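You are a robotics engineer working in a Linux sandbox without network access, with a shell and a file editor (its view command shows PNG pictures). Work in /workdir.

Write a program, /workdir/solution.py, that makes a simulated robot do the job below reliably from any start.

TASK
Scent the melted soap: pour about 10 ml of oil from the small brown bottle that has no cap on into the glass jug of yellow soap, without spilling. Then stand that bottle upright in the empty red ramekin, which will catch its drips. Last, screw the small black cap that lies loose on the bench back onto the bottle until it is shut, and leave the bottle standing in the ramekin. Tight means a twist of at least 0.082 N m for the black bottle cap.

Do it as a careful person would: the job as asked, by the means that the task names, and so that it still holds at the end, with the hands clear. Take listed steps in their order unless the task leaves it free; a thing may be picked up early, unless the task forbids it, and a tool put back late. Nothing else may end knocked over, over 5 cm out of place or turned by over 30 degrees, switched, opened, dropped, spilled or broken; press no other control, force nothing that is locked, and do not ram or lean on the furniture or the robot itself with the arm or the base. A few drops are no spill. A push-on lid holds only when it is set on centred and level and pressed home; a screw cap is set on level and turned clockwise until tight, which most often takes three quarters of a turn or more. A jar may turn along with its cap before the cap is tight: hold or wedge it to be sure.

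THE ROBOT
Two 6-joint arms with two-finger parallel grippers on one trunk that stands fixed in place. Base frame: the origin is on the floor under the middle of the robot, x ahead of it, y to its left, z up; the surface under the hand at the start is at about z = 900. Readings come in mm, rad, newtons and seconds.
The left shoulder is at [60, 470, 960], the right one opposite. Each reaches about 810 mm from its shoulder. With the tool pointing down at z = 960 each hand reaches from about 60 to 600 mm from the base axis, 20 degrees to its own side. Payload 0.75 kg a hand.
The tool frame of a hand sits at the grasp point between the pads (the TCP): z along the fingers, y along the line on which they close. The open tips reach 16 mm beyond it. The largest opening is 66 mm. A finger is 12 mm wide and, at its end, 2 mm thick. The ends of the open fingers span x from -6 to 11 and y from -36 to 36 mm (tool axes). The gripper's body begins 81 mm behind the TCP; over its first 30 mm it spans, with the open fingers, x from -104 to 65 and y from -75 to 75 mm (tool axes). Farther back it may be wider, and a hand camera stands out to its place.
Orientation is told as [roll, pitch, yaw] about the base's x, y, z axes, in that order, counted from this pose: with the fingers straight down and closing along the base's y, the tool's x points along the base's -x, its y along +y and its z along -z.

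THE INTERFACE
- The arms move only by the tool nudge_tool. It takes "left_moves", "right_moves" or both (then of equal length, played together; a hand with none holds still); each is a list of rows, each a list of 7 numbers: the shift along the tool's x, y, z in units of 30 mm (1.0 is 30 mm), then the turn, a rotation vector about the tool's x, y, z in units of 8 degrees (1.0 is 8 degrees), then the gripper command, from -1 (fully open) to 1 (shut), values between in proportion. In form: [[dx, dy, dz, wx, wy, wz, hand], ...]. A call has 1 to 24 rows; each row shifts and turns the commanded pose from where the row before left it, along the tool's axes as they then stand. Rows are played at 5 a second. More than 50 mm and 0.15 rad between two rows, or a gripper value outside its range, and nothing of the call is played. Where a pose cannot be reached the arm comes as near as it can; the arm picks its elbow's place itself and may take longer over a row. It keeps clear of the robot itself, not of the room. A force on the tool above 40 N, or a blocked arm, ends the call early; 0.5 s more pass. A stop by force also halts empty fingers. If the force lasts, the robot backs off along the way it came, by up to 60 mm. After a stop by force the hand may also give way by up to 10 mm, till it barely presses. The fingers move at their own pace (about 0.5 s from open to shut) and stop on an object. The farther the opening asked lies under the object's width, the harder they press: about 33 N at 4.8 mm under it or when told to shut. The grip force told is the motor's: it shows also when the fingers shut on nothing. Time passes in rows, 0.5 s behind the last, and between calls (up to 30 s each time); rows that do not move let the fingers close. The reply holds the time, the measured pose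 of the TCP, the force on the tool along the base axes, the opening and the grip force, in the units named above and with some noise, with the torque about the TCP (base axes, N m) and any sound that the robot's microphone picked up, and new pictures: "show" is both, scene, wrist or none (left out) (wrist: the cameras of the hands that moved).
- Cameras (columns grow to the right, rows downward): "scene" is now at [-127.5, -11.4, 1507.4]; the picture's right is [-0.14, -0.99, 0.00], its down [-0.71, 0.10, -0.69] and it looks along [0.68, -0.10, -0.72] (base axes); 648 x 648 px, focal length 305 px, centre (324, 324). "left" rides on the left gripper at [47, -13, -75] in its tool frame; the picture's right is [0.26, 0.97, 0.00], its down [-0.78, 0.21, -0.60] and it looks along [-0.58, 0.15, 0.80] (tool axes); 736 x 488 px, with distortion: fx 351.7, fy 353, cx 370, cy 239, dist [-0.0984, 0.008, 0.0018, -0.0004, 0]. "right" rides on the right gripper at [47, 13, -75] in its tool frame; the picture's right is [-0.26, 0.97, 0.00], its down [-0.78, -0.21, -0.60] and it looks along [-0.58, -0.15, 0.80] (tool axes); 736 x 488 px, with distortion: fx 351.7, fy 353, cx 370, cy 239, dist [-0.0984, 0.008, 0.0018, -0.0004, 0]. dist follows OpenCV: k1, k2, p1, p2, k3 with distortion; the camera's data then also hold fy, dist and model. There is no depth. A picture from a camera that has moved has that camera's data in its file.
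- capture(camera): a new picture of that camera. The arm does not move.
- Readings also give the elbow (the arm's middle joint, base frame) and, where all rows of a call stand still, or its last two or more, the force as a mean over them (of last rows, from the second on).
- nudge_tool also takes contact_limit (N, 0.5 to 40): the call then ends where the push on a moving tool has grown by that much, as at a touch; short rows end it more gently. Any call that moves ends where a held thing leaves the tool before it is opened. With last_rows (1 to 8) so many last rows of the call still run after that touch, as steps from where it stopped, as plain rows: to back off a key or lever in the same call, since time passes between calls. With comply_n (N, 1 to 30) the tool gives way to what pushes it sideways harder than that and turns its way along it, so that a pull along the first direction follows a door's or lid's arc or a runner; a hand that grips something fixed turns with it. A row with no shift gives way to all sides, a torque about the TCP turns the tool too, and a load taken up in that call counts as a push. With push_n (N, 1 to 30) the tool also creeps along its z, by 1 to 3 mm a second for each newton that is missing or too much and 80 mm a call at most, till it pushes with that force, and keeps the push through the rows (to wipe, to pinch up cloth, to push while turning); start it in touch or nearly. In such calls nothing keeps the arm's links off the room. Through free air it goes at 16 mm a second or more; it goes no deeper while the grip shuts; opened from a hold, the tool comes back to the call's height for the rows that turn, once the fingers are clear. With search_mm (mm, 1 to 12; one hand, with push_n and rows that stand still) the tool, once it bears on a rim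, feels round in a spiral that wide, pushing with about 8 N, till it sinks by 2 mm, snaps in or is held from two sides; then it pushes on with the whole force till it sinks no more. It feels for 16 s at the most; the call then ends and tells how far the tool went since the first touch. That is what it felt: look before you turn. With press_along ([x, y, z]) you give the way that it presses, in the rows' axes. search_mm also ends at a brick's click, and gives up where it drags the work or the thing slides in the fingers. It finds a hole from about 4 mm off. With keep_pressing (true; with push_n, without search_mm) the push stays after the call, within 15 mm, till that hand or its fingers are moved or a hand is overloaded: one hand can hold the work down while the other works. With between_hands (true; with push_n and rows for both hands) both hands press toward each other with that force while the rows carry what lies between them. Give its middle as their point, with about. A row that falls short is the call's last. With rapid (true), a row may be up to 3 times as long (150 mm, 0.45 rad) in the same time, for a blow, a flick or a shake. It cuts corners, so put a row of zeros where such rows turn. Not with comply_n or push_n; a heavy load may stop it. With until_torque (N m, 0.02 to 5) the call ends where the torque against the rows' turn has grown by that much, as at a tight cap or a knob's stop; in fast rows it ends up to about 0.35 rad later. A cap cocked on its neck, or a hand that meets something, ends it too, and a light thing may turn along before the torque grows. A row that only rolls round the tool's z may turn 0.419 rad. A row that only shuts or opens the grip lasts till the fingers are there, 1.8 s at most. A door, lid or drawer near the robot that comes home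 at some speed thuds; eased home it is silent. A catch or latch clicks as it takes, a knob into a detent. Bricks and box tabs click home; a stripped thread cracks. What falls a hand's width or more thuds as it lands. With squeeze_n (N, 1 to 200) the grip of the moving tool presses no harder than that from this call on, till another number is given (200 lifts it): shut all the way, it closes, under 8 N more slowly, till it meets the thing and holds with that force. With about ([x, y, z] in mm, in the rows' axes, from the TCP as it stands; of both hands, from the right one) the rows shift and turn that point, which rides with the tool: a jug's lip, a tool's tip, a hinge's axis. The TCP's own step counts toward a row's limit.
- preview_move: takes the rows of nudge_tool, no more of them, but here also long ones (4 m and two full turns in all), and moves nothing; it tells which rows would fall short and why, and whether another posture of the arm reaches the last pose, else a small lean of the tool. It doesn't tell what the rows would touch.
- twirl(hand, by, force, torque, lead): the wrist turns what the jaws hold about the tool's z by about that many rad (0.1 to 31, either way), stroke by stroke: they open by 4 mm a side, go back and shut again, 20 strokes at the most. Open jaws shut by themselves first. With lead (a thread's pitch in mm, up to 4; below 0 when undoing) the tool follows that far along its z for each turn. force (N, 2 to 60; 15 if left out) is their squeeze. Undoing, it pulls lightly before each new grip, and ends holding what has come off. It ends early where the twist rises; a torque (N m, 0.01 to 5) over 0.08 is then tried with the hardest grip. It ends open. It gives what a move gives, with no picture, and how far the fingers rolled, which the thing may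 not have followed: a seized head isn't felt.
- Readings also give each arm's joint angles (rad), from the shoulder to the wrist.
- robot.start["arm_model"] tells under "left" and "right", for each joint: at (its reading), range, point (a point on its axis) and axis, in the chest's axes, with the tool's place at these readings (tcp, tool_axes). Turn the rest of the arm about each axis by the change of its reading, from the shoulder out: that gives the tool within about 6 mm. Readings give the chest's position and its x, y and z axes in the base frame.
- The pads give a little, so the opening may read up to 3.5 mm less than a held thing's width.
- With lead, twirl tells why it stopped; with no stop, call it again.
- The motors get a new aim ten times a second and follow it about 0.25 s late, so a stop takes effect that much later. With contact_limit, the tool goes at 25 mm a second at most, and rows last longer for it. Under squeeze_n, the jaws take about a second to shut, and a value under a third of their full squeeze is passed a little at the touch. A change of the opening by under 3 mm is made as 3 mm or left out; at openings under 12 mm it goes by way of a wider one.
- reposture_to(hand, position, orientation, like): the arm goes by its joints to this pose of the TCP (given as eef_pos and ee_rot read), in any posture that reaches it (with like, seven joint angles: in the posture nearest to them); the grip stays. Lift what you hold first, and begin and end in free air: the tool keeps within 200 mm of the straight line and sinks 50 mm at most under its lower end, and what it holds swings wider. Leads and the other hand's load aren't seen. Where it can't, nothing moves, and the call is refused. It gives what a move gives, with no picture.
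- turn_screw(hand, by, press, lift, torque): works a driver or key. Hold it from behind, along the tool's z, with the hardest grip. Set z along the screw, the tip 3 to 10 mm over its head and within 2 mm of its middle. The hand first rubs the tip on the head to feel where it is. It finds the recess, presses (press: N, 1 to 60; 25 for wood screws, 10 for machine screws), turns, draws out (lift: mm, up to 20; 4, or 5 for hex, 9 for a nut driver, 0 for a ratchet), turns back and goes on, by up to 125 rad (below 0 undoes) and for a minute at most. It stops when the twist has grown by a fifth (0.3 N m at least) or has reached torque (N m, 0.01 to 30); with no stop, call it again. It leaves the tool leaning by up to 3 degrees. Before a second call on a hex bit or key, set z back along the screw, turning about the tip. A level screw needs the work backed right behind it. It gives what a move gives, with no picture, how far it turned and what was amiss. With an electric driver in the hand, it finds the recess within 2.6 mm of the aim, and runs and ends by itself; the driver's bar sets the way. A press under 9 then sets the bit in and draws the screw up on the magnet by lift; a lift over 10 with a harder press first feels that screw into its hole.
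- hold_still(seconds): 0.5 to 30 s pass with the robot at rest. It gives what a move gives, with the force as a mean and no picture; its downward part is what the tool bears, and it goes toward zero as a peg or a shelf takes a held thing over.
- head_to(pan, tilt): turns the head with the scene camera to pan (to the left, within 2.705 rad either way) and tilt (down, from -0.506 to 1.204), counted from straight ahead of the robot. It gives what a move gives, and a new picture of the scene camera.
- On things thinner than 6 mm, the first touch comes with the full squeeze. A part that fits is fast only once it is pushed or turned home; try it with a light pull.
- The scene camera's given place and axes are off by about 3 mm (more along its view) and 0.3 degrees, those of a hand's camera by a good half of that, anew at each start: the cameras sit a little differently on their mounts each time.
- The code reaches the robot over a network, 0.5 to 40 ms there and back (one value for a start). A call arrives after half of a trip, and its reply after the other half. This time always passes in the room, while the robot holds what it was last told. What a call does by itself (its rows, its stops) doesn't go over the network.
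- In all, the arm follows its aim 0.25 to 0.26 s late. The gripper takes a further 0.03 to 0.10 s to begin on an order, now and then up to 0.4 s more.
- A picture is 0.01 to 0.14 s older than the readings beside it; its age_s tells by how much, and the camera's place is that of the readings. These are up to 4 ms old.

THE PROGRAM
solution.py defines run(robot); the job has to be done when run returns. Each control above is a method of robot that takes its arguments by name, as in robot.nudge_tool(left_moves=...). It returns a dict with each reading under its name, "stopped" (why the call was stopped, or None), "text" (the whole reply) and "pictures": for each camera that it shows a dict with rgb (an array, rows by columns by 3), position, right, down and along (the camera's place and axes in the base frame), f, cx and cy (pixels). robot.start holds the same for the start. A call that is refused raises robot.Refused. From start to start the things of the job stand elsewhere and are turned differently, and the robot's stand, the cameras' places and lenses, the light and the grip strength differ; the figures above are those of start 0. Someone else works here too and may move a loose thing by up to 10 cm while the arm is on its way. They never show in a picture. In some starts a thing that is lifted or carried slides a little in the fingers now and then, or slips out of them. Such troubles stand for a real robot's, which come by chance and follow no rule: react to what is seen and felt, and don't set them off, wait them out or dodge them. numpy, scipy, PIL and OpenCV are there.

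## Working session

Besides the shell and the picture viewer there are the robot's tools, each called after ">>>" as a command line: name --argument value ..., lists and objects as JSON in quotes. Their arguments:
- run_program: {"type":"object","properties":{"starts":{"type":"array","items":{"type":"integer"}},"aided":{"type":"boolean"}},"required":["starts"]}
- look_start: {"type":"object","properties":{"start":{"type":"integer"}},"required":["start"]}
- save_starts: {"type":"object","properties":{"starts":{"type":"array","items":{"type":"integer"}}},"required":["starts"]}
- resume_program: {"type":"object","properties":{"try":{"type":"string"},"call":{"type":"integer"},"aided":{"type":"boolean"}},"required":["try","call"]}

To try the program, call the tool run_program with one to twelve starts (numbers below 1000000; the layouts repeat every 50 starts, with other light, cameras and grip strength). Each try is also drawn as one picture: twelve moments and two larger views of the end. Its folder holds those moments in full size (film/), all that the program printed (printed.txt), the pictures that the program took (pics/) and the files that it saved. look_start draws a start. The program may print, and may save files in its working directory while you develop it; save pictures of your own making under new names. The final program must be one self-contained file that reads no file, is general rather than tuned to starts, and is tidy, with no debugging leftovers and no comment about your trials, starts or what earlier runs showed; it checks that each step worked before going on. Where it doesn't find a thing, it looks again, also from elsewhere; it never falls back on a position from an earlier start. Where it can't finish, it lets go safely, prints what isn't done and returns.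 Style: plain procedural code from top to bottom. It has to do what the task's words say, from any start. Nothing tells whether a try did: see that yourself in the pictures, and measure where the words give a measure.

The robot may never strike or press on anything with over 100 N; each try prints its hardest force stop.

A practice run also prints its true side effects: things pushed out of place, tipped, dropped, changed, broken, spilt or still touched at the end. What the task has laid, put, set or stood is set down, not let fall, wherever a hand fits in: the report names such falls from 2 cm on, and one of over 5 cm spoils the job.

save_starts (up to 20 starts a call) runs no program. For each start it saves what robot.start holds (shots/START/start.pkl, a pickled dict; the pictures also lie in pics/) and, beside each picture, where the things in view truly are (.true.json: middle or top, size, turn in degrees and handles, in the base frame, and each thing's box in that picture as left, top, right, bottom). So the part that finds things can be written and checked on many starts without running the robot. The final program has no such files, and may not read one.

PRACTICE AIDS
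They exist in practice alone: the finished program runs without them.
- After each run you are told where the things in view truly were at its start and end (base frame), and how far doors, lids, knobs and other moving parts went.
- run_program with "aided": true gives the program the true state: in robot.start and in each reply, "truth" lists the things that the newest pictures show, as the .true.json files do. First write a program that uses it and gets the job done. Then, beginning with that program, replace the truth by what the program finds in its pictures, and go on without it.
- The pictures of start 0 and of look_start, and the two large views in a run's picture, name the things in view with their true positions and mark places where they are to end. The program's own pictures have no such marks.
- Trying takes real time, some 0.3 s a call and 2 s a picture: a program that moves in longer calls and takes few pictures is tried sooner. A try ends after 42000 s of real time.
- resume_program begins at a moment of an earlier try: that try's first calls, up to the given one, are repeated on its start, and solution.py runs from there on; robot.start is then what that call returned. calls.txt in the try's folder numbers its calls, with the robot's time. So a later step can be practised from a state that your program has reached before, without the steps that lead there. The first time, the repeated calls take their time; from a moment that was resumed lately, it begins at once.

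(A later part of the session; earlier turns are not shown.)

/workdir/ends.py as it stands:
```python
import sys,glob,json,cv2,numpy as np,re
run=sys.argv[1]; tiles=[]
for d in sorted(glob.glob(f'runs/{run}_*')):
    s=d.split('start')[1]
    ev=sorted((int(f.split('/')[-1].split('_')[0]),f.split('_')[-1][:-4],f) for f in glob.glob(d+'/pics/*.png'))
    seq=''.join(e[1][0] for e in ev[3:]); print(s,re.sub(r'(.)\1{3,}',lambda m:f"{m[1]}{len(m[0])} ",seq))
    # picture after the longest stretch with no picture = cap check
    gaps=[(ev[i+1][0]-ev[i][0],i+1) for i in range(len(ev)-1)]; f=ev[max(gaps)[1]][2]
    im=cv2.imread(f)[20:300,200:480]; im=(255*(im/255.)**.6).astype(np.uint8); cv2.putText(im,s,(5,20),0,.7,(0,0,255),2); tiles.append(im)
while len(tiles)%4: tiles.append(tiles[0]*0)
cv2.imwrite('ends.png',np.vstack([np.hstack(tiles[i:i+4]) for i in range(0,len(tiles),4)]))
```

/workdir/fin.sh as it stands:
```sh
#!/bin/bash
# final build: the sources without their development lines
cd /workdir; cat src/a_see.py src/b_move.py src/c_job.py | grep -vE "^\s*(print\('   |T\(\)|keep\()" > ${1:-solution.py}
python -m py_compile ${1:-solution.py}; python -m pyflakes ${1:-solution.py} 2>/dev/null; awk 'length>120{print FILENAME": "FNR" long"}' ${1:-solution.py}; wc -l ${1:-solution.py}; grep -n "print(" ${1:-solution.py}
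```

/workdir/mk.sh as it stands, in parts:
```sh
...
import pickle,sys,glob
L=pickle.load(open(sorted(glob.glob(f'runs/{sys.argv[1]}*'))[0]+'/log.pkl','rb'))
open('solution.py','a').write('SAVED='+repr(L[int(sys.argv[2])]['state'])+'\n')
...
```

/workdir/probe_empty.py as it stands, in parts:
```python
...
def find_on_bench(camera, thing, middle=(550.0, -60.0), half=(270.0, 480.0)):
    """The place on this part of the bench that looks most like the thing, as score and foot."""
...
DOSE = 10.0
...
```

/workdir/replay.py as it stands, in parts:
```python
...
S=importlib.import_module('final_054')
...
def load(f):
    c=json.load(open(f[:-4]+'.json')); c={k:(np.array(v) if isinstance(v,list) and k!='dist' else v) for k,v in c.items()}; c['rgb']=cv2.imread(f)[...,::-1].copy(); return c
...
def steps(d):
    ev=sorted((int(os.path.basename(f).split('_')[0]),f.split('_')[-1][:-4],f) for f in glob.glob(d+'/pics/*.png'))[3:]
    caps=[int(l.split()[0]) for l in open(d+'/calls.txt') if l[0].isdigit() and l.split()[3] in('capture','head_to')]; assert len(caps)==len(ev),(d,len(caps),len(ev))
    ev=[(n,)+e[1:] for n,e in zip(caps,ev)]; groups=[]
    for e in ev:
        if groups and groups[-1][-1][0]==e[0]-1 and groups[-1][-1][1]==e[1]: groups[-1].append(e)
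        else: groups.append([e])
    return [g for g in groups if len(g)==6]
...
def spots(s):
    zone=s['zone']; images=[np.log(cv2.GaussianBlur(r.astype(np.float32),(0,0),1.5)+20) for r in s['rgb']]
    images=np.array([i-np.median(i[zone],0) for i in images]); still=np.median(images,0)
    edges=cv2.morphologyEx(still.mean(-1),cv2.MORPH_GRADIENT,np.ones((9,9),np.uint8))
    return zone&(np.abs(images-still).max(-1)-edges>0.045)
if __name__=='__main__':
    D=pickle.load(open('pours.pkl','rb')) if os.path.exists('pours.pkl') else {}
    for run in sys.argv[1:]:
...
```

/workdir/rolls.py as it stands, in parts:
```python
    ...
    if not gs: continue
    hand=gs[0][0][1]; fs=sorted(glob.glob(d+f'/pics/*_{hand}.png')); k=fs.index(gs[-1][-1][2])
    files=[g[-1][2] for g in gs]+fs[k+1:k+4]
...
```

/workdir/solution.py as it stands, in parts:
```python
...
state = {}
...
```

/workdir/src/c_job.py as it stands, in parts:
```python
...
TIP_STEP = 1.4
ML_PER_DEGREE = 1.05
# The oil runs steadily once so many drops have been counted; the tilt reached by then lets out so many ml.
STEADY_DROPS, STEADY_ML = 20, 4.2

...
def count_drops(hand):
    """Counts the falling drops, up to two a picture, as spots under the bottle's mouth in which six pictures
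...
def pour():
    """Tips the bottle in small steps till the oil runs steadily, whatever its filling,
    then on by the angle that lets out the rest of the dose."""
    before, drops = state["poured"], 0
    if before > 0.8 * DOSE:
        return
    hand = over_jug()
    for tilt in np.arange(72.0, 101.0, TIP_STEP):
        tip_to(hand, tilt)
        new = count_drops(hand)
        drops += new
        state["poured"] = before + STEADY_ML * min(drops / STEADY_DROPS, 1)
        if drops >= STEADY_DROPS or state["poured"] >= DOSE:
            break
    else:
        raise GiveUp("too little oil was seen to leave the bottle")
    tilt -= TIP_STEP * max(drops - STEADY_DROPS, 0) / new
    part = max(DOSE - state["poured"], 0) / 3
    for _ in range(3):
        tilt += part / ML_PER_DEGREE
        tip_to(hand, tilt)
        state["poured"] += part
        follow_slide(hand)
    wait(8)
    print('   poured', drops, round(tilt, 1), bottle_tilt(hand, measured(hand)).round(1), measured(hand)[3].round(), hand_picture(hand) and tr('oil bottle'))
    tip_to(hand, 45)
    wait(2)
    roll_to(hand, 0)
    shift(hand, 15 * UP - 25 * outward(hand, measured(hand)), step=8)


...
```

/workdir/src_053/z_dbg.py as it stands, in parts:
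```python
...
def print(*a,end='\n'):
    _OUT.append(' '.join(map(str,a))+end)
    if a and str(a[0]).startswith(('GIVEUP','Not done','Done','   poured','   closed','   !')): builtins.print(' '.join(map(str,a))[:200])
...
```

>>> resume_program --try "054_start171" --call 102 --aided true

```text
start 171: the program ran to its end; ended at 59 s after 1 calls; force stops 0; side effects: lemongrass oil tipped; lemongrass oil is still touched; picture: runs/079_start171/film.png
truly, at the start (base frame, mm): lemongrass oil bottle middle [419.0, -184.0, 939.0], turned -74.0 degrees; glass measuring jug middle [691.0, -151.0, 954.0], turned 102.0 degrees; ramekin middle [433.0, 114.0, 923.0], turned -154.0 degrees; black bottle cap middle [561.0, -252.0, 908.0], turned -95.0 degrees
truly, at the end (base frame, mm): lemongrass oil bottle middle [684.0, -82.0, 1066.0], turned 162.0 degrees; glass measuring jug middle [691.0, -151.0, 954.0], turned 102.0 degrees; ramekin middle [433.0, 114.0, 923.0], turned -154.0 degrees; stirring spoon middle [723.0, -136.0, 965.0], turned 163.0 degrees; small dish middle [798.0, 22.0, 916.0], turned -95.0 degrees; black bottle cap middle [561.0, -252.0, 908.0], turned -95.0 degrees; wooden spatula middle [909.0, -121.0, 906.0], turned -93.0 degrees; teaspoon middle [745.0, 139.0, 907.0], turned 0.0 degrees; black bottle cap middle [1012.0, -90.0, 974.0], turned -105.0 degrees; soap mould middle [604.0, -401.0, 914.0], turned -95.0 degrees; soap mould middle [703.0, -410.0, 914.0], turned -95.0 degrees; black bottle cap middle [1019.0, -149.0, 974.0], turned -97.0 degrees; alcohol spray bottle middle [867.0, -373.0, 961.0], turned -95.0 degrees; lavender oil bottle middle [1012.0, -90.0, 939.0], turned -105.0 degrees; melting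 jug middle [955.0, 126.0, 972.0], turned -65.0 degrees; sweet orange oil bottle middle [1002.0, -205.0, 939.0], turned -89.0 degrees
truly, parts that move: spray button slides from 0 (shut) to 6 (open) mm: -0 at the start, -0 to -0 on the way, -0 at the end
[{'name': 'lemongrass oil bottle', 'centre': [684.0, -82.0, 1066.0], 'size': [33.0, 33.0, 79.0], 'yaw': 162.0, 'tilt': 88, 'foot_top_z': [1042.0, 1091.0]}, {'name': 'lavender oil bottle', 'centre': [1012.0, -90.0, 939.0], 'size': [33.0, 33.0, 79.0], 'yaw': -105.0, 'tilt': 0, 'foot_top_z': [900.0, 979.0]}, {'name': 'sweet orange oil bottle', 'centre': [1002.0, -205.0, 939.0], 'size': [33.0, 33.0, 79.0], 'yaw': -89.0, 'tilt': 0, 'foot_top_z': [900.0, 979.0]}]
```

```bash
cd /workdir && cp final_054.py solution.py && ls runs/079_start171/pics
```

```text
113_right.json
113_right.png
```

```bash
cd /workdir && python - <<'E'
from replay import *
rows=[]
for s in ('171','170','166','162'):
    d=f'runs/054_start{s}'; gs=steps(d); hand=gs[0][0][1]; fs=sorted(glob.glob(d+f'/pics/*_{hand}.png')); k=fs.index(gs[-1][-1][2])
    t=[]
    for f in [gs[-5][-1][2],gs[-3][-1][2],gs[-1][-1][2],fs[k+3]]:
        im=cv2.resize(cv2.imread(f),(400,265),interpolation=cv2.INTER_AREA); cv2.putText(im,s+' '+os.path.basename(f)[:3],(5,20),0,.6,(0,0,255),2); t.append(im)
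    rows.append(np.hstack(t))
cv2.imwrite('soap.png',np.vstack(rows))
E
```

```text
(no output)
```

View /workdir/soap.png

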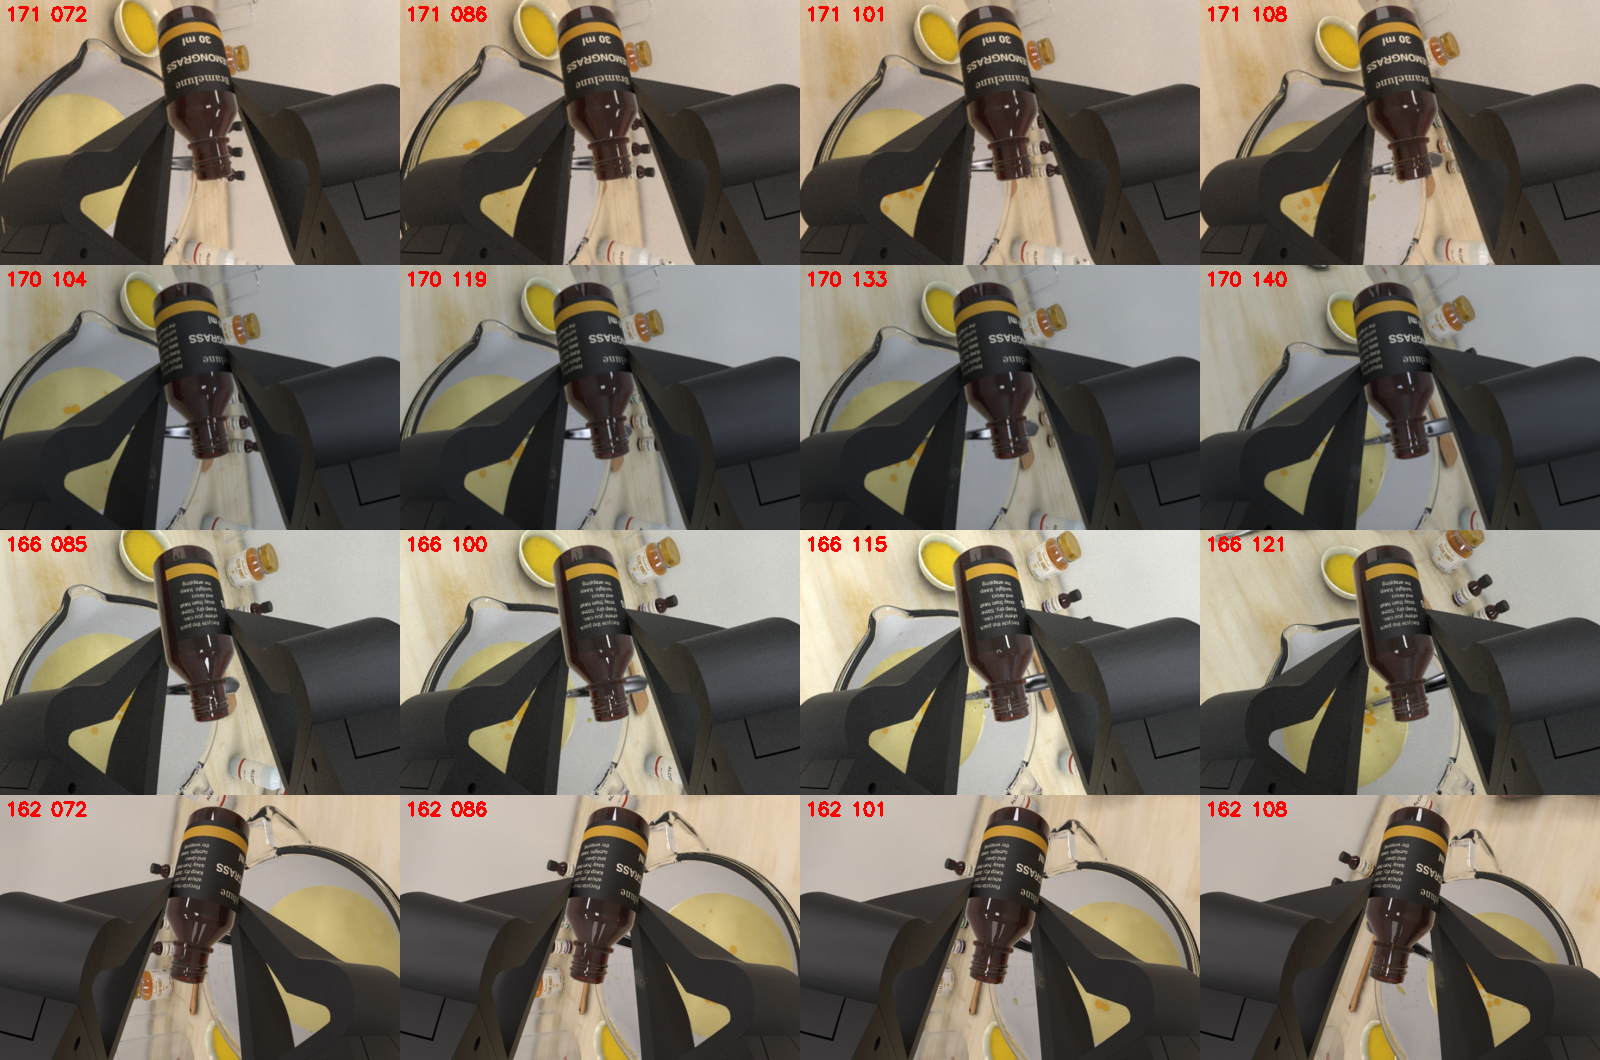

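```bash
cd /workdir && cat > est.py <<'E'
from replay import *
np.set_printoptions(precision=1,suppress=True,linewidth=220)
D=pickle.load(open('pours.pkl','rb')); DOSE=dict(zip(map(str,range(162,174)),[11,12,11,9,12,11,10,11,12,7,10,12]))
T={}
for s,st in D.items():
    if not st: continue
    d=glob.glob(f'runs/05[234]_start{s}')[0]
    if s in DOSE:
        gs=steps(d); hand=gs[0][0][1]; fs=sorted(glob.glob(d+f'/pics/*_{hand}.png')); k=fs.index(gs[-1][-1][2])
        R=[Rotation.from_matrix(np.array([c['right'],c['down'],c['along']]).T) for c in (json.load(open(f[:-4]+'.json')) for f in [gs[-5][-1][2],fs[k],fs[k+3]])]
        a,b=[(R[i+1]*R[i].inv()).magnitude() for i in (0,1)]
        T[s]=90+(DOSE[s]-10)/1.15-b/a*5.6*0.95
    else:
        L=pickle.load(open(d+'/log.pkl','rb')); tt=[]
        for i,x in enumerate(st):
            t=[q['tilt'] for q in L[x['n']+3]['r']['truth'] if q['name'].startswith('lemongrass')]
            if t and i>=len(st)-7: tt.append(t[0]+1.4*(len(st)-1-i))
        T[s]=np.mean(tt)
SP={s:[spots(x) for x in D[s]] for s in T}
def counts(s,cap): return np.array([sum(min(cv2.connectedComponents(i.astype(np.uint8))[0]-1,cap) for i in m) for m in SP[s]])
def report(name,f):
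    v=np.array([T[s]+1.4*f(s) for s in T]); print(f'{name:22s} mean {v.mean():.1f} sd {v.std():.2f} aided {v[:15].mean():.1f}/{v[:15].std():.2f} dose {v[15:].mean():.1f}/{v[15:].std():.2f} range {v.min()-v.mean():.1f} {v.max()-v.mean():.1f}'); return v
def seq(s,cap):
    c=counts(s,cap); return np.repeat(np.arange(len(c))-len(c)+1,c)
if __name__=='__main__':
  print({s:round(t,1) for s,t in T.items()})
  for cap in (1,2,4):
    for N in (3,6,10,14,20):
        if cap==1 and N>10: continue
        def nth(s):
            c=counts(s,cap); return np.interp(N,np.cumsum(c)+1e-6*np.arange(len(c)),np.arange(len(c))-len(c)+1)
        report(f'cap{cap} nth{N}',nth); report(f'cap{cap} mean{N}',lambda s:seq(s,cap)[:N].mean())
E
python est.py
```

```text
{'133': np.float64(85.3), '138': np.float64(85.5), '139': np.float64(84.9), '140': np.float64(84.6), '141': np.float64(84.9), '142': np.float64(85.6), '143': np.float64(85.3), '145': np.float64(86.8), '146': np.float64(85.1), '147': np.float64(84.6), '148': np.float64(85.3), '150': np.float64(85.8), '151': np.float64(86.2), '152': np.float64(87.1), '153': np.float64(84.3), '162': 85.9, '163': 88.0, '164': 86.5, '165': 84.1, '166': 86.0, '167': 86.3, '168': 85.2, '169': 85.5, '170': 86.4, '171': 82.6, '172': 86.3, '173': 87.4}
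cap1 nth3              mean 81.3 sd 0.97 aided 81.0/0.69 dose 81.7/1.14 range -2.0 2.6
cap1 mean3             mean 81.1 sd 1.12 aided 80.9/0.93 dose 81.4/1.28 range -1.8 3.0
cap1 nth6              mean 82.5 sd 0.87 aided 82.3/0.51 dose 82.7/1.14 range -1.5 2.3
cap1 mean6             mean 81.9 sd 0.92 aided 81.7/0.60 dose 82.1/1.16 range -1.7 2.7
cap1 nth10             mean 83.8 sd 0.90 aided 83.6/0.65 dose 84.2/1.04 range -1.7 1.9
cap1 mean10            mean 82.7 sd 0.87 aided 82.5/0.56 dose 83.0/1.10 range -1.5 2.4
cap2 nth3              mean 81.0 sd 1.02 aided 80.6/0.76 dose 81.4/1.14 range -2.0 2.6
cap2 mean3             mean 81.0 sd 1.15 aided 80.8/1.01 dose 81.3/1.25 range -1.9 3.1
cap2 nth6              mean 81.9 sd 0.91 aided 81.7/0.66 dose 82.2/1.08 range -1.4 2.2
cap2 mean6             mean 81.7 sd 0.96 aided 81.4/0.72 dose 82.0/1.13 range -1.9 2.7
cap2 nth10             mean 82.9 sd 0.90 aided 82.7/0.73 dose 83.1/1.02 range -1.5 2.0
cap2 mean10            mean 82.2 sd 0.88 aided 82.0/0.59 dose 82.5/1.08 range -1.3 2.5
cap2 nth14             mean 83.8 sd 0.92 aided 83.4/0.73 dose 84.2/0.94 range -1.8 1.7
cap2 mean14            mean 82.8 sd 0.86 aided 82.5/0.61 dose 83.1/1.02 range -1.3 2.3
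cap2 nth20             mean 84.9 sd 1.01 aided 84.6/0.75 dose 85.3/1.17 range -2.3 2.0
cap2 mean20            mean 83.4 sd 0.87 aided 83.2/0.63 dose 83.8/1.00 range -1.7 2.1
cap4 nth3              mean 80.8 sd 1.12 aided 80.5/0.93 dose 81.3/1.16 range -2.2 2.7
cap4 mean3             mean 81.0 sd 1.18 aided 80.8/1.07 dose 81.3/1.25 range -2.4 3.1
cap4 nth6              mean 81.8 sd 0.96 aided 81.5/0.76 dose 82.1/1.09 range -1.6 2.3
cap4 mean6             mean 81.6 sd 1.03 aided 81.4/0.85 dose 81.9/1.15 range -1.8 2.7
cap4 nth10             mean 82.6 sd 0.90 aided 82.3/0.70 dose 82.9/1.00 range -1.3 2.1
cap4 mean10            mean 82.1 sd 0.92 aided 81.9/0.66 dose 82.4/1.08 range -1.5 2.5
cap4 nth14             mean 83.5 sd 1.00 aided 83.1/0.83 dose 84.0/0.99 range -1.7 1.9
cap4 mean14            mean 82.6 sd 0.90 aided 82.3/0.68 dose 83.0/1.03 range -1.4 2.4
cap4 nth20             mean 84.4 sd 1.15 aided 84.0/0.91 dose 84.9/1.21 range -2.0 2.2
cap4 mean20            mean 83.2 sd 0.91 aided 82.9/0.73 dose 83.6/0.97 range -1.4 2.2
```

```bash
cd /workdir && python - <<'E'
from est import *
for a in (0,2,4,5): v=report(f'mean{a}:20',lambda s:seq(s,2)[a:20].mean())
E
```

```text
mean0:20               mean 83.4 sd 0.87 aided 83.2/0.63 dose 83.8/1.00 range -1.7 2.1
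mean2:20               mean 83.7 sd 0.89 aided 83.5/0.66 dose 84.1/1.00 range -1.7 2.0
mean4:20               mean 84.0 sd 0.89 aided 83.7/0.67 dose 84.3/1.00 range -1.8 1.9
mean5:20               mean 84.1 sd 0.89 aided 83.8/0.67 dose 84.4/1.00 range -1.9 1.9
```

```bash
cd /workdir && python - <<'E'
p='src/c_job.py'; s=open(p).read()
def rep(a,b):
    global s; assert s.count(a)==1,a; s=s.replace(a,b)
rep('''# The oil runs steadily once so many drops have been counted; the tilt reached by then lets out so many ml.
STEADY_DROPS, STEADY_ML = 20, 4.2''','''# The oil runs steadily once so many drops have been counted.
# The mean tilt at which they fell, the first fifth aside, lets out so many ml.
STEADY_DROPS, STEADY_ML = 20, 3.7''')
rep('before, drops = state["poured"], 0','before, drops = state["poured"], []')
rep('''        new = count_drops(hand)
        drops += new
        state["poured"] = before + STEADY_ML * min(drops / STEADY_DROPS, 1)
        if drops >= STEADY_DROPS or state["poured"] >= DOSE:
''','''        drops = (drops + [tilt] * count_drops(hand))[:STEADY_DROPS]
        if drops:
            steady = STEADY_ML + ML_PER_DEGREE * (tilt - np.mean(drops[len(drops) // 5:]))
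            state["poured"] = before + steady * len(drops) / STEADY_DROPS
        if len(drops) == STEADY_DROPS or state["poured"] >= DOSE:
''')
rep('''    tilt -= TIP_STEP * max(drops - STEADY_DROPS, 0) / new
''','')
rep("print('   poured', drops,","print('   poured', len(drops),")
open(p,'w').write(s)
E
./fin.sh && cp solution.py final_080.py && diff final_054.py solution.py
```

```text
1255 solution.py
1231:        print("The hands are not clear:", trouble)
1252:        print("Done: the soap is scented and the shut bottle stands in the ramekin.")
1255:        print("Not done: " + "; ".join(to_do) + ". Reason: " + str(trouble))
762,763c762,764
< # The oil runs steadily once so many drops have been counted; the tilt reached by then lets out so many ml.
< STEADY_DROPS, STEADY_ML = 20, 4.2
---
> # The oil runs steadily once so many drops have been counted.
> # The mean tilt at which they fell, the first fifth aside, lets out so many ml.
> STEADY_DROPS, STEADY_ML = 20, 3.7
892c893
<     before, drops = state["poured"], 0
---
>     before, drops = state["poured"], []
898,901c899,903
<         new = count_drops(hand)
<         drops += new
<         state["poured"] = before + STEADY_ML * min(drops / STEADY_DROPS, 1)
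<         if drops >= STEADY_DROPS or state["poured"] >= DOSE:
---
>         drops = (drops + [tilt] * count_drops(hand))[:STEADY_DROPS]
>         if drops:
>             steady = STEADY_ML + ML_PER_DEGREE * (tilt - np.mean(drops[len(drops) // 5:]))
>             state["poured"] = before + steady * len(drops) / STEADY_DROPS
>         if len(drops) == STEADY_DROPS or state["poured"] >= DOSE:
905d906
<     tilt -= TIP_STEP * max(drops - STEADY_DROPS, 0) / new
```

>>> run_program --starts '[174,175,176,177,178,179,180,181,182,183]'

```text
start 174: the program ran to its end; ended at 319 s after 301 calls; force stops 0; side effects: none; picture: runs/080_start174/film.png
truly, at the start (base frame, mm): lemongrass oil bottle middle [402.0, -120.0, 939.0], turned -82.0 degrees; glass measuring jug middle [677.0, -189.0, 954.0], turned 102.0 degrees; ramekin middle [462.0, -24.0, 923.0], turned 145.0 degrees; black bottle cap middle [548.0, -290.0, 908.0], turned -95.0 degrees; microwave time dial middle [727.0, 500.0, 1046.0], turned to 0.0 degrees (shut 0.0, open 330.0)
truly, at the end (base frame, mm): lemongrass oil bottle middle [456.0, -22.0, 947.0], turned -85.0 degrees; glass measuring jug middle [677.0, -189.0, 954.0], turned 102.0 degrees; ramekin middle [455.0, -27.0, 923.0], turned 151.0 degrees; soap mould middle [590.0, -439.0, 914.0], turned -95.0 degrees; soap mould middle [580.0, -563.0, 914.0], turned -95.0 degrees; microwave time dial middle [727.0, 500.0, 1046.0], turned to 0.0 degrees (shut 0.0, open 330.0)
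truly, parts that move: microwave time dial turns from 0 (shut) to 330 (open) degrees: 0 at the start, 0 to 0 on the way, 0 at the end; kitchen scale tare button slides from 0 (shut) to 2 (open) mm: -0 at the start, -0 to -0 on the way, -0 at the end; spray button slides from 0 (shut) to 6 (open) mm: -0 at the start, -0 to -0 on the way, -0 at the end
Done: the soap is scented and the shut bottle stands in the ramekin.

start 175: the program ran to its end; ended at 364 s after 328 calls; force stops 0; side effects: none; picture: runs/080_start175/film.png
truly, at the start (base frame, mm): lemongrass oil bottle middle [457.0, -191.0, 939.0], turned -100.0 degrees; glass measuring jug middle [677.0, -133.0, 954.0], turned 106.0 degrees; ramekin middle [462.0, 122.0, 923.0], turned 82.0 degrees; microwave time dial middle [680.0, 557.0, 1046.0], turned to 0.0 degrees (shut 0.0, open 330.0); black bottle cap middle [554.0, -242.0, 908.0], turned -91.0 degrees; microwave start button middle [689.0, 535.0, 946.0], slid to -0.0 (shut 0.0, open 2.0)
truly, at the end (base frame, mm): lemongrass oil bottle middle [467.0, 130.0, 947.0], turned -77.0 degrees; glass measuring jug middle [677.0, -133.0, 954.0], turned 106.0 degrees; ramekin middle [464.0, 120.0, 923.0], turned 71.0 degrees; soap mould middle [605.0, -513.0, 914.0], turned -91.0 degrees; soap mould middle [607.0, -388.0, 914.0], turned -91.0 degrees; microwave time dial middle [680.0, 557.0, 1046.0], turned to 0.0 degrees (shut 0.0, open 330.0); black bottle cap middle [467.0, 130.0, 982.0], turned 111.0 degrees; microwave start button middle [689.0, 535.0, 946.0], slid to -0.0 (shut 0.0, open 2.0)
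truly, parts that move: microwave time dial turns from 0 (shut) to 330 (open) degrees: 0 at the start, 0 to 0 on the way, 0 at the end; microwave start button slides from 0 (shut) to 2 (open) mm: -0 at the start, -0 to -0 on the way, -0 at the end; spray button slides from 0 (shut) to 6 (open) mm: -0 at the start, -0 to -0 on the way, -0 at the end; kitchen scale tare button slides from 0 (shut) to 2 (open) mm: -0 at the start, -0 to -0 on the way, -0 at the end; on key of the thermometer slides from 0 (shut) to 2 (open) mm: -0 at the start, -0 to -0 on the way, -0 at the end
Done: the soap is scented and the shut bottle stands in the ramekin.

start 176: the program ran to its end; ended at 313 s after 297 calls; force stops 0; side effects: none; picture: runs/080_start176/film.png
truly, at the start (base frame, mm): lemongrass oil bottle middle [341.0, -118.0, 939.0], turned -96.0 degrees; glass measuring jug middle [645.0, -163.0, 954.0], turned 108.0 degrees; ramekin middle [452.0, 118.0, 923.0], turned 69.0 degrees; microwave time dial middle [614.0, 527.0, 1046.0], turned to 0.0 degrees (shut 0.0, open 330.0); microwave start button middle [624.0, 505.0, 946.0], slid to -0.0 (shut 0.0, open 2.0); microwave stop button middle [623.0, 549.0, 946.0], slid to -0.0 (shut 0.0, open 2.0); black bottle cap middle [529.0, -278.0, 908.0], turned -88.0 degrees; kitchen scale middle [620.0, 290.0, 909.0], turned -88.0 degrees
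truly, at the end (base frame, mm): lemongrass oil bottle middle [455.0, 122.0, 947.0], turned -79.0 degrees; glass measuring jug middle [645.0, -163.0, 954.0], turned 108.0 degrees; ramekin middle [455.0, 115.0, 923.0], turned 76.0 degrees; microwave time dial middle [614.0, 527.0, 1046.0], turned to 0.0 degrees (shut 0.0, open 330.0); soap mould middle [589.0, -421.0, 914.0], turned -88.0 degrees; soap mould middle [593.0, -546.0, 914.0], turned -88.0 degrees; microwave start button middle [624.0, 505.0, 946.0], slid to -0.0 (shut 0.0, open 2.0); microwave stop button middle [623.0, 549.0, 946.0], slid to -0.0 (shut 0.0, open 2.0); black bottle cap middle [455.0, 122.0, 982.0], turned 119.0 degrees; kitchen scale middle [620.0, 290.0, 909.0], turned -88.0 degrees
truly, parts that move: microwave time dial turns from 0 (shut) to 330 (open) degrees: 0 at the start, 0 to 0 on the way, 0 at the end; microwave start button slides from 0 (shut) to 2 (open) mm: -0 at the start, -0 to -0 on the way, -0 at the end; microwave stop button slides from 0 (shut) to 2 (open) mm: -0 at the start, -0 to -0 on the way, -0 at the end; kitchen scale tare button slides from 0 (shut) to 2 (open) mm: -0 at the start, -0 to -0 on the way, -0 at the end; spray button slides from 0 (shut) to 6 (open) mm: -0 at the start, -0 to -0 on the way, -0 at the end; on key of the thermometer slides from 0 (shut) to 2 (open) mm: -0 at the start, -0 to -0 on the way, -0 at the end
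Done: the soap is scented and the shut bottle stands in the ramekin.

start 177: the program ran to its end; ended at 364 s after 348 calls; force stops 0; side effects: none; picture: runs/080_start177/film.png
truly, at the start (base frame, mm): lemongrass oil bottle middle [491.0, -246.0, 939.0], turned -35.0 degrees; glass measuring jug middle [706.0, -152.0, 954.0], turned 113.0 degrees; ramekin middle [482.0, 25.0, 923.0], turned -107.0 degrees; microwave time dial middle [616.0, 533.0, 1046.0], turned to 0.0 degrees (shut 0.0, open 330.0); microwave start button middle [627.0, 512.0, 946.0], slid to -0.0 (shut 0.0, open 2.0); microwave stop button middle [622.0, 555.0, 946.0], slid to -0.0 (shut 0.0, open 2.0); microwave door middle [613.0, 764.0, 1041.0], turned to 0.0 degrees (shut 0.0, open 100.0)
truly, at the end (base frame, mm): lemongrass oil bottle middle [475.0, 46.0, 947.0], turned 41.0 degrees; glass measuring jug middle [706.0, -152.0, 954.0], turned 113.0 degrees; ramekin middle [478.0, 26.0, 923.0], turned -90.0 degrees; microwave time dial middle [616.0, 533.0, 1046.0], turned to 0.0 degrees (shut 0.0, open 330.0); microwave start button middle [627.0, 512.0, 946.0], slid to -0.0 (shut 0.0, open 2.0); microwave stop button middle [622.0, 555.0, 946.0], slid to -0.0 (shut 0.0, open 2.0); microwave door middle [613.0, 764.0, 1041.0], turned to 0.0 degrees (shut 0.0, open 100.0); soap mould middle [672.0, -414.0, 914.0], turned -83.0 degrees
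truly, parts that move: microwave time dial turns from 0 (shut) to 330 (open) degrees: 0 at the start, 0 to 0 on the way, 0 at the end; microwave start button slides from 0 (shut) to 2 (open) mm: -0 at the start, -0 to -0 on the way, -0 at the end; microwave stop button slides from 0 (shut) to 2 (open) mm: -0 at the start, -0 to -0 on the way, -0 at the end; microwave door turns from 0 (shut) to 100 (open) degrees: 0 at the start, 0 to 0 on the way, 0 at the end; kitchen scale tare button slides from 0 (shut) to 2 (open) mm: -0 at the start, -0 to -0 on the way, -0 at the end; spray button slides from 0 (shut) to 6 (open) mm: -0 at the start, -0 to -0 on the way, -0 at the end
Done: the soap is scented and the shut bottle stands in the ramekin.

start 178: the program ran to its end; ended at 350 s after 341 calls; force stops 0; side effects: none; picture: runs/080_start178/film.png
truly, at the start (base frame, mm): lemongrass oil bottle middle [421.0, -152.0, 939.0], turned -154.0 degrees; glass measuring jug middle [694.0, -135.0, 954.0], turned 100.0 degrees; ramekin middle [457.0, 35.0, 923.0], turned 77.0 degrees; black bottle cap middle [560.0, -230.0, 908.0], turned -97.0 degrees
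truly, at the end (base frame, mm): lemongrass oil bottle middle [457.0, 39.0, 947.0], turned -133.0 degrees; glass measuring jug middle [694.0, -135.0, 954.0], turned 100.0 degrees; ramekin middle [455.0, 35.0, 923.0], turned 86.0 degrees; soap mould middle [582.0, -505.0, 914.0], turned -97.0 degrees; soap mould middle [598.0, -381.0, 914.0], turned -97.0 degrees
truly, parts that move: spray button slides from 0 (shut) to 6 (open) mm: -0 at the start, -0 to -0 on the way, -0 at the end
Done: the soap is scented and the shut bottle stands in the ramekin.

start 179: the program ran to its end; ended at 353 s after 333 calls; force stops 0; side effects: none; picture: runs/080_start179/film.png
truly, at the start (base frame, mm): lemongrass oil bottle middle [508.0, -73.0, 939.0], turned 43.0 degrees; glass measuring jug middle [687.0, -156.0, 954.0], turned 111.0 degrees; ramekin middle [451.0, 142.0, 923.0], turned 171.0 degrees; microwave time dial middle [625.0, 531.0, 1046.0], turned to 0.0 degrees (shut 0.0, open 330.0); microwave start button middle [636.0, 510.0, 946.0], slid to -0.0 (shut 0.0, open 2.0); microwave stop button middle [633.0, 554.0, 946.0], slid to -0.0 (shut 0.0, open 2.0); black bottle cap middle [576.0, -277.0, 908.0], turned -85.0 degrees; soap mould middle [642.0, -417.0, 914.0], turned -85.0 degrees; soap mould middle [652.0, -541.0, 914.0], turned -85.0 degrees
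truly, at the end (base frame, mm): lemongrass oil bottle middle [447.0, 147.0, 947.0], turned 72.0 degrees; glass measuring jug middle [687.0, -156.0, 954.0], turned 111.0 degrees; ramekin middle [446.0, 139.0, 923.0], turned 179.0 degrees; microwave time dial middle [625.0, 531.0, 1046.0], turned to 0.0 degrees (shut 0.0, open 330.0); black bottle cap middle [447.0, 147.0, 982.0], turned 95.0 degrees; microwave start button middle [636.0, 510.0, 946.0], slid to -0.0 (shut 0.0, open 2.0); microwave stop button middle [633.0, 554.0, 946.0], slid to -0.0 (shut 0.0, open 2.0); soap mould middle [642.0, -417.0, 914.0], turned -85.0 degrees; soap mould middle [652.0, -541.0, 914.0], turned -85.0 degrees
truly, parts that move: microwave time dial turns from 0 (shut) to 330 (open) degrees: 0 at the start, 0 to 0 on the way, 0 at the end; microwave start button slides from 0 (shut) to 2 (open) mm: -0 at the start, -0 to -0 on the way, -0 at the end; microwave stop button slides from 0 (shut) to 2 (open) mm: -0 at the start, -0 to -0 on the way, -0 at the end; kitchen scale tare button slides from 0 (shut) to 2 (open) mm: -0 at the start, -0 to -0 on the way, -0 at the end; spray button slides from 0 (shut) to 6 (open) mm: -0 at the start, -0 to -0 on the way, -0 at the end
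Done: the soap is scented and the shut bottle stands in the ramekin.

start 180: the program ran to its end; ended at 389 s after 366 calls; force stops 0; side effects: none; picture: runs/080_start180/film.png
truly, at the start (base frame, mm): lemongrass oil bottle middle [345.0, -140.0, 939.0], turned 177.0 degrees; glass measuring jug middle [655.0, -96.0, 954.0], turned 107.0 degrees; ramekin middle [378.0, 173.0, 923.0], turned 93.0 degrees; microwave time dial middle [646.0, 594.0, 1046.0], turned to 0.0 degrees (shut 0.0, open 330.0); black bottle cap middle [535.0, -208.0, 908.0], turned -90.0 degrees; microwave start button middle [655.0, 572.0, 946.0], slid to -0.0 (shut 0.0, open 2.0); kitchen scale middle [644.0, 358.0, 909.0], turned -90.0 degrees; microwave stop button middle [655.0, 616.0, 946.0], slid to -0.0 (shut 0.0, open 2.0)
truly, at the end (base frame, mm): lemongrass oil bottle middle [340.0, 141.0, 947.0], turned -158.0 degrees; glass measuring jug middle [655.0, -96.0, 954.0], turned 107.0 degrees; ramekin middle [339.0, 134.0, 923.0], turned 104.0 degrees; soap mould middle [590.0, -477.0, 914.0], turned -90.0 degrees; black bottle cap middle [340.0, 141.0, 982.0], turned 81.0 degrees; microwave time dial middle [646.0, 594.0, 1046.0], turned to 0.0 degrees (shut 0.0, open 330.0); soap mould middle [590.0, -352.0, 914.0], turned -90.0 degrees; microwave start button middle [655.0, 572.0, 946.0], slid to -0.0 (shut 0.0, open 2.0); kitchen scale middle [644.0, 358.0, 909.0], turned -90.0 degrees; microwave stop button middle [655.0, 616.0, 946.0], slid to -0.0 (shut 0.0, open 2.0)
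truly, parts that move: microwave time dial turns from 0 (shut) to 330 (open) degrees: 0 at the start, 0 to 0 on the way, 0 at the end; microwave start button slides from 0 (shut) to 2 (open) mm: -0 at the start, -0 to -0 on the way, -0 at the end; microwave stop button slides from 0 (shut) to 2 (open) mm: -0 at the start, -0 to -0 on the way, -0 at the end; spray button slides from 0 (shut) to 6 (open) mm: -0 at the start, -0 to -0 on the way, -0 at the end; kitchen scale tare button slides from 0 (shut) to 2 (open) mm: -0 at the start, -0 to -0 on the way, -0 at the end
Done: the soap is scented and the shut bottle stands in the ramekin.

start 181: the program ran to its end; ended at 319 s after 317 calls; force stops 0; side effects: none; picture: runs/080_start181/film.png
truly, at the start (base frame, mm): lemongrass oil bottle middle [510.0, -237.0, 939.0], turned -36.0 degrees; glass measuring jug middle [685.0, -232.0, 954.0], turned 102.0 degrees; ramekin middle [491.0, 34.0, 923.0], turned -82.0 degrees; black bottle cap middle [557.0, -334.0, 908.0], turned -94.0 degrees; microwave time dial middle [728.0, 457.0, 1046.0], turned to 0.0 degrees (shut 0.0, open 330.0)
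truly, at the end (base frame, mm): lemongrass oil bottle middle [487.0, 46.0, 947.0], turned 6.0 degrees; glass measuring jug middle [685.0, -232.0, 954.0], turned 102.0 degrees; ramekin middle [488.0, 40.0, 923.0], turned -67.0 degrees; soap mould middle [601.0, -483.0, 914.0], turned -94.0 degrees; soap mould middle [592.0, -607.0, 914.0], turned -94.0 degrees; microwave time dial middle [728.0, 457.0, 1046.0], turned to 0.0 degrees (shut 0.0, open 330.0)
truly, parts that move: microwave time dial turns from 0 (shut) to 330 (open) degrees: 0 at the start, 0 to 0 on the way, 0 at the end; spray button slides from 0 (shut) to 6 (open) mm: -0 at the start, -0 to -0 on the way, -0 at the end; kitchen scale tare button slides from 0 (shut) to 2 (open) mm: -0 at the start, -0 to -0 on the way, -0 at the end; microwave start button slides from 0 (shut) to 2 (open) mm: -0 at the start, -0 to -0 on the way, -0 at the end
Done: the soap is scented and the shut bottle stands in the ramekin.

start 182: the program ran to its end; ended at 426 s after 390 calls; force stops 0; side effects: none; picture: runs/080_start182/film.png
truly, at the start (base frame, mm): lemongrass oil bottle middle [464.0, 37.0, 939.0], turned 90.0 degrees; glass measuring jug middle [664.0, 61.0, 954.0], turned 113.0 degrees; ramekin middle [530.0, 271.0, 923.0], turned 9.0 degrees; kitchen scale tare button middle [519.0, 445.0, 919.0], slid to -0.0 (shut 0.0, open 2.0); kitchen scale middle [598.0, 510.0, 909.0], turned -83.0 degrees; microwave time dial middle [572.0, 745.0, 1046.0], turned to 0.0 degrees (shut 0.0, open 330.0); microwave start button middle [584.0, 725.0, 946.0], slid to -0.0 (shut 0.0, open 2.0); soap mould middle [645.0, -325.0, 914.0], turned -83.0 degrees
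truly, at the end (base frame, mm): lemongrass oil bottle middle [527.0, 283.0, 947.0], turned 127.0 degrees; glass measuring jug middle [664.0, 61.0, 954.0], turned 113.0 degrees; ramekin middle [526.0, 270.0, 923.0], turned 8.0 degrees; black bottle cap middle [527.0, 283.0, 982.0], turned 135.0 degrees; kitchen scale middle [598.0, 510.0, 909.0], turned -83.0 degrees; soap mould middle [645.0, -325.0, 914.0], turned -83.0 degrees
truly, parts that move: kitchen scale tare button slides from 0 (shut) to 2 (open) mm: -0 at the start, -0 to -0 on the way, -0 at the end; microwave time dial turns from 0 (shut) to 330 (open) degrees: 0 at the start, 0 to 0 on the way, 0 at the end; microwave start button slides from 0 (shut) to 2 (open) mm: -0 at the start, -0 to -0 on the way, -0 at the end; spray button slides from 0 (shut) to 6 (open) mm: -0 at the start, -0 to -0 on the way, -0 at the end; on key of the thermometer slides from 0 (shut) to 2 (open) mm: -0 at the start, -0 to -0 on the way, -0 at the end; microwave stop button slides from 0 (shut) to 2 (open) mm: -0 at the start, -0 to -0 on the way, -0 at the end
Done: the soap is scented and the shut bottle stands in the ramekin.

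start 183: the program ran to its end; ended at 416 s after 391 calls; force stops 0; side effects: none; picture: runs/080_start183/film.png
truly, at the start (base frame, mm): lemongrass oil bottle middle [566.0, -132.0, 939.0], turned -51.0 degrees; glass measuring jug middle [720.0, -180.0, 954.0], turned 113.0 degrees; ramekin middle [487.0, 7.0, 923.0], turned -48.0 degrees; microwave time dial middle [636.0, 505.0, 1046.0], turned to 0.0 degrees (shut 0.0, open 330.0); microwave start button middle [648.0, 484.0, 946.0], slid to -0.0 (shut 0.0, open 2.0); microwave stop button middle [643.0, 528.0, 946.0], slid to -0.0 (shut 0.0, open 2.0); black bottle cap middle [613.0, -304.0, 908.0], turned -84.0 degrees; microwave door middle [636.0, 736.0, 1041.0], turned to 0.0 degrees (shut 0.0, open 100.0)
truly, at the end (base frame, mm): lemongrass oil bottle middle [483.0, 21.0, 947.0], turned -9.0 degrees; glass measuring jug middle [731.0, -178.0, 954.0], turned 107.0 degrees; ramekin middle [486.0, 8.0, 923.0], turned -43.0 degrees; microwave time dial middle [636.0, 505.0, 1046.0], turned to 0.0 degrees (shut 0.0, open 330.0); microwave start button middle [648.0, 484.0, 946.0], slid to -0.0 (shut 0.0, open 2.0); microwave stop button middle [643.0, 528.0, 946.0], slid to -0.0 (shut 0.0, open 2.0); microwave door middle [636.0, 736.0, 1041.0], turned to 0.0 degrees (shut 0.0, open 100.0)
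truly, parts that move: microwave time dial turns from 0 (shut) to 330 (open) degrees: 0 at the start, 0 to 0 on the way, 0 at the end; microwave start button slides from 0 (shut) to 2 (open) mm: -0 at the start, -0 to -0 on the way, -0 at the end; microwave stop button slides from 0 (shut) to 2 (open) mm: -0 at the start, -0 to -0 on the way, -0 at the end; microwave door turns from 0 (shut) to 100 (open) degrees: 0 at the start, 0 to 0 on the way, 0 at the end; spray button slides from 0 (shut) to 6 (open) mm: -0 at the start, -0 to -0 on the way, -0 at the end; kitchen scale tare button slides from 0 (shut) to 2 (open) mm: -0 at the start, -0 to -0 on the way, -0 at the end
Done: the soap is scented and the shut bottle stands in the ramekin.
```

```bash
cd /workdir && python ends.py 080 && python - <<'E'
from replay import *
for s,thing,p in (('183',S.JUG,(720,-180)),('180',S.RAMEKIN,(360,150))):
    d=f'runs/080_start{s}'; out=[]
    for f in sorted(glob.glob(d+'/pics/*_scene.png')):
        sc,ft=S.find_on_bench(load(f),thing,p,(60,60)); out.append(f"{os.path.basename(f)[:3]}:{ft[0]:.0f},{ft[1]:.0f}({sc:.2f})")
    print(s,' '.join(out))
for d in sorted(glob.glob('/workdir/runs/080_*')):
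    c=[l.split() for l in open(d+'/calls.txt') if l[0].isdigit()]
    t=[float(x[1]) for x in c]; n=[x[3] for x in c]
    first=next(i for i in range(len(c)) if n[i:i+6]==['capture']*6)
    w=next(i for i in range(1,len(c)) if n[i]=='hold_still' and t[i]-t[i-1]>7.5)
    print(d.split('/')[-1],'before',c[first-2][0],'after',c[w+2][0],n[w+2])
E
```

```text
174 srsr6 sr70 srrrslsllsl5 srsr7 llslslls
175 srsr6 sr58 sslsllsrrrsrsr4 sl5 srsr7 lllslslls
176 srsr6 sr64 sslsllsrrrsl5 srsr7 l4 slslls
177 srsr6 sr64 srrrsrsr4 slsllsl5 srsr7 lllslslls
178 srsr6 sr70 srrrsrsr4 slsllsl5 srsr7 lllslslls
179 rsr6 sr64 sslsllsrrrsrsr4 sl5 srsr7 lllslslls
180 srsr6 sr70 sslslslsllsrrrsrsr4 sl5 srsr7 lllslslls
181 srsr6 sr76 srrrslsllsl5 srsr7 lllslslls
182 lsl6 sl70 slllsrsr4 slsllsslsllslsllsl5 srsr7 lllslslls
183 rsr5 srsr6 ssrrsr76 srrrsrsr4 slsllsl5 srsr7 lllslslls
183 000:711,-159(0.84) 006:711,-159(0.84) 029:708,-157(0.76) 035:712,-159(0.72) 057:729,-157(0.47) 062:726,-156(0.83) 069:729,-156(0.49) 172:729,-157(0.65) 194:727,-157(0.82) 199:727,-156(0.83) 229:728,-156(0.84) 234:728,-156(0.83) 252:727,-156(0.83) 269:727,-156(0.84) 274:727,-157(0.83) 404:727,-156(0.84) 409:728,-156(0.83) 426:728,-156(0.83)
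180 000:383,174(0.89) 002:383,173(0.88) 008:383,174(0.89) 027:383,174(0.88) 123:383,173(0.88) 125:383,173(0.88) 131:345,135(0.90) 140:345,135(0.90) 146:345,135(0.90) 166:282,221(0.06) 188:282,219(0.06) 193:282,219(0.06) 222:282,220(0.06) 239:431,128(0.14) 244:432,127(0.15) 376:282,218(0.05) 381:412,143(0.12) 398:344,134(0.87)
080_start174 before 25 after 111 hold_still
080_start175 before 27 after 99 hold_still
080_start176 before 27 after 106 hold_still
080_start177 before 26 after 105 hold_still
080_start178 before 25 after 111 hold_still
080_start179 before 23 after 102 hold_still
080_start180 before 25 after 111 hold_still
080_start181 before 27 after 120 hold_still
080_start182 before 25 after 111 hold_still
080_start183 before 60 after 153 hold_still
```

View /workdir/ends.png

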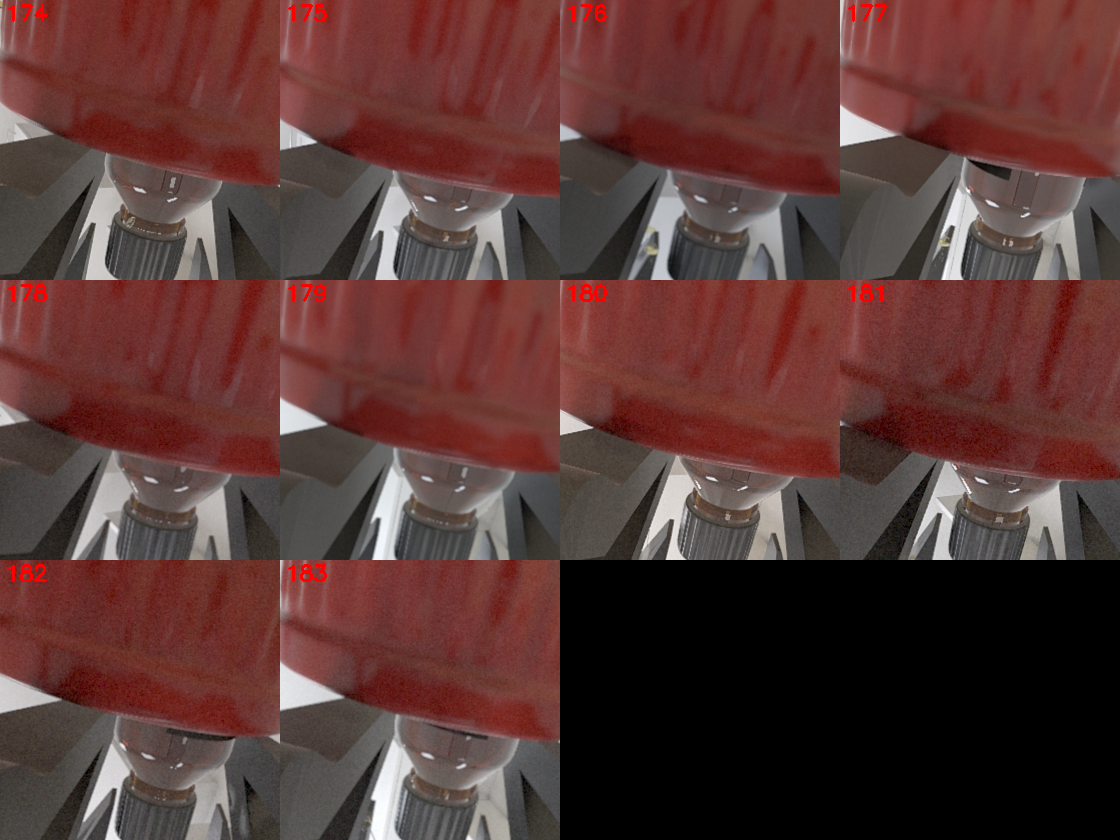

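```bash
cd /workdir && python - <<'E'
import glob,cv2,numpy as np
def ev(d): return sorted((int(f.split('/')[-1].split('_')[0]),f.split('_')[-1][:-4],f) for f in glob.glob(d+'/pics/*.png'))[3:]
def tile(e,s):
    im=cv2.imread(e[2])
    if e[1]=='scene': im=im[270:460,200:486]
    im=cv2.resize(im,(368,244)); im=(255*(im/255.)**.7).astype(np.uint8); cv2.putText(im,f'{s} #{e[0]}',(5,20),0,.6,(0,0,255),2); return im
a=ev('runs/080_start183'); b=ev('runs/080_start182')
t=[tile(a[i],183) for i in (5,6,7,9,11,12,13,16)]
seq=''.join(e[1][0] for e in b); k=seq.index('slsllssl')
t+=[tile(b[k+i],182) for i in (0,5,11,16)]
cv2.imwrite('re.png',np.vstack([np.hstack(t[i:i+4]) for i in range(0,12,4)]))
E
```

```text
(no output)
```

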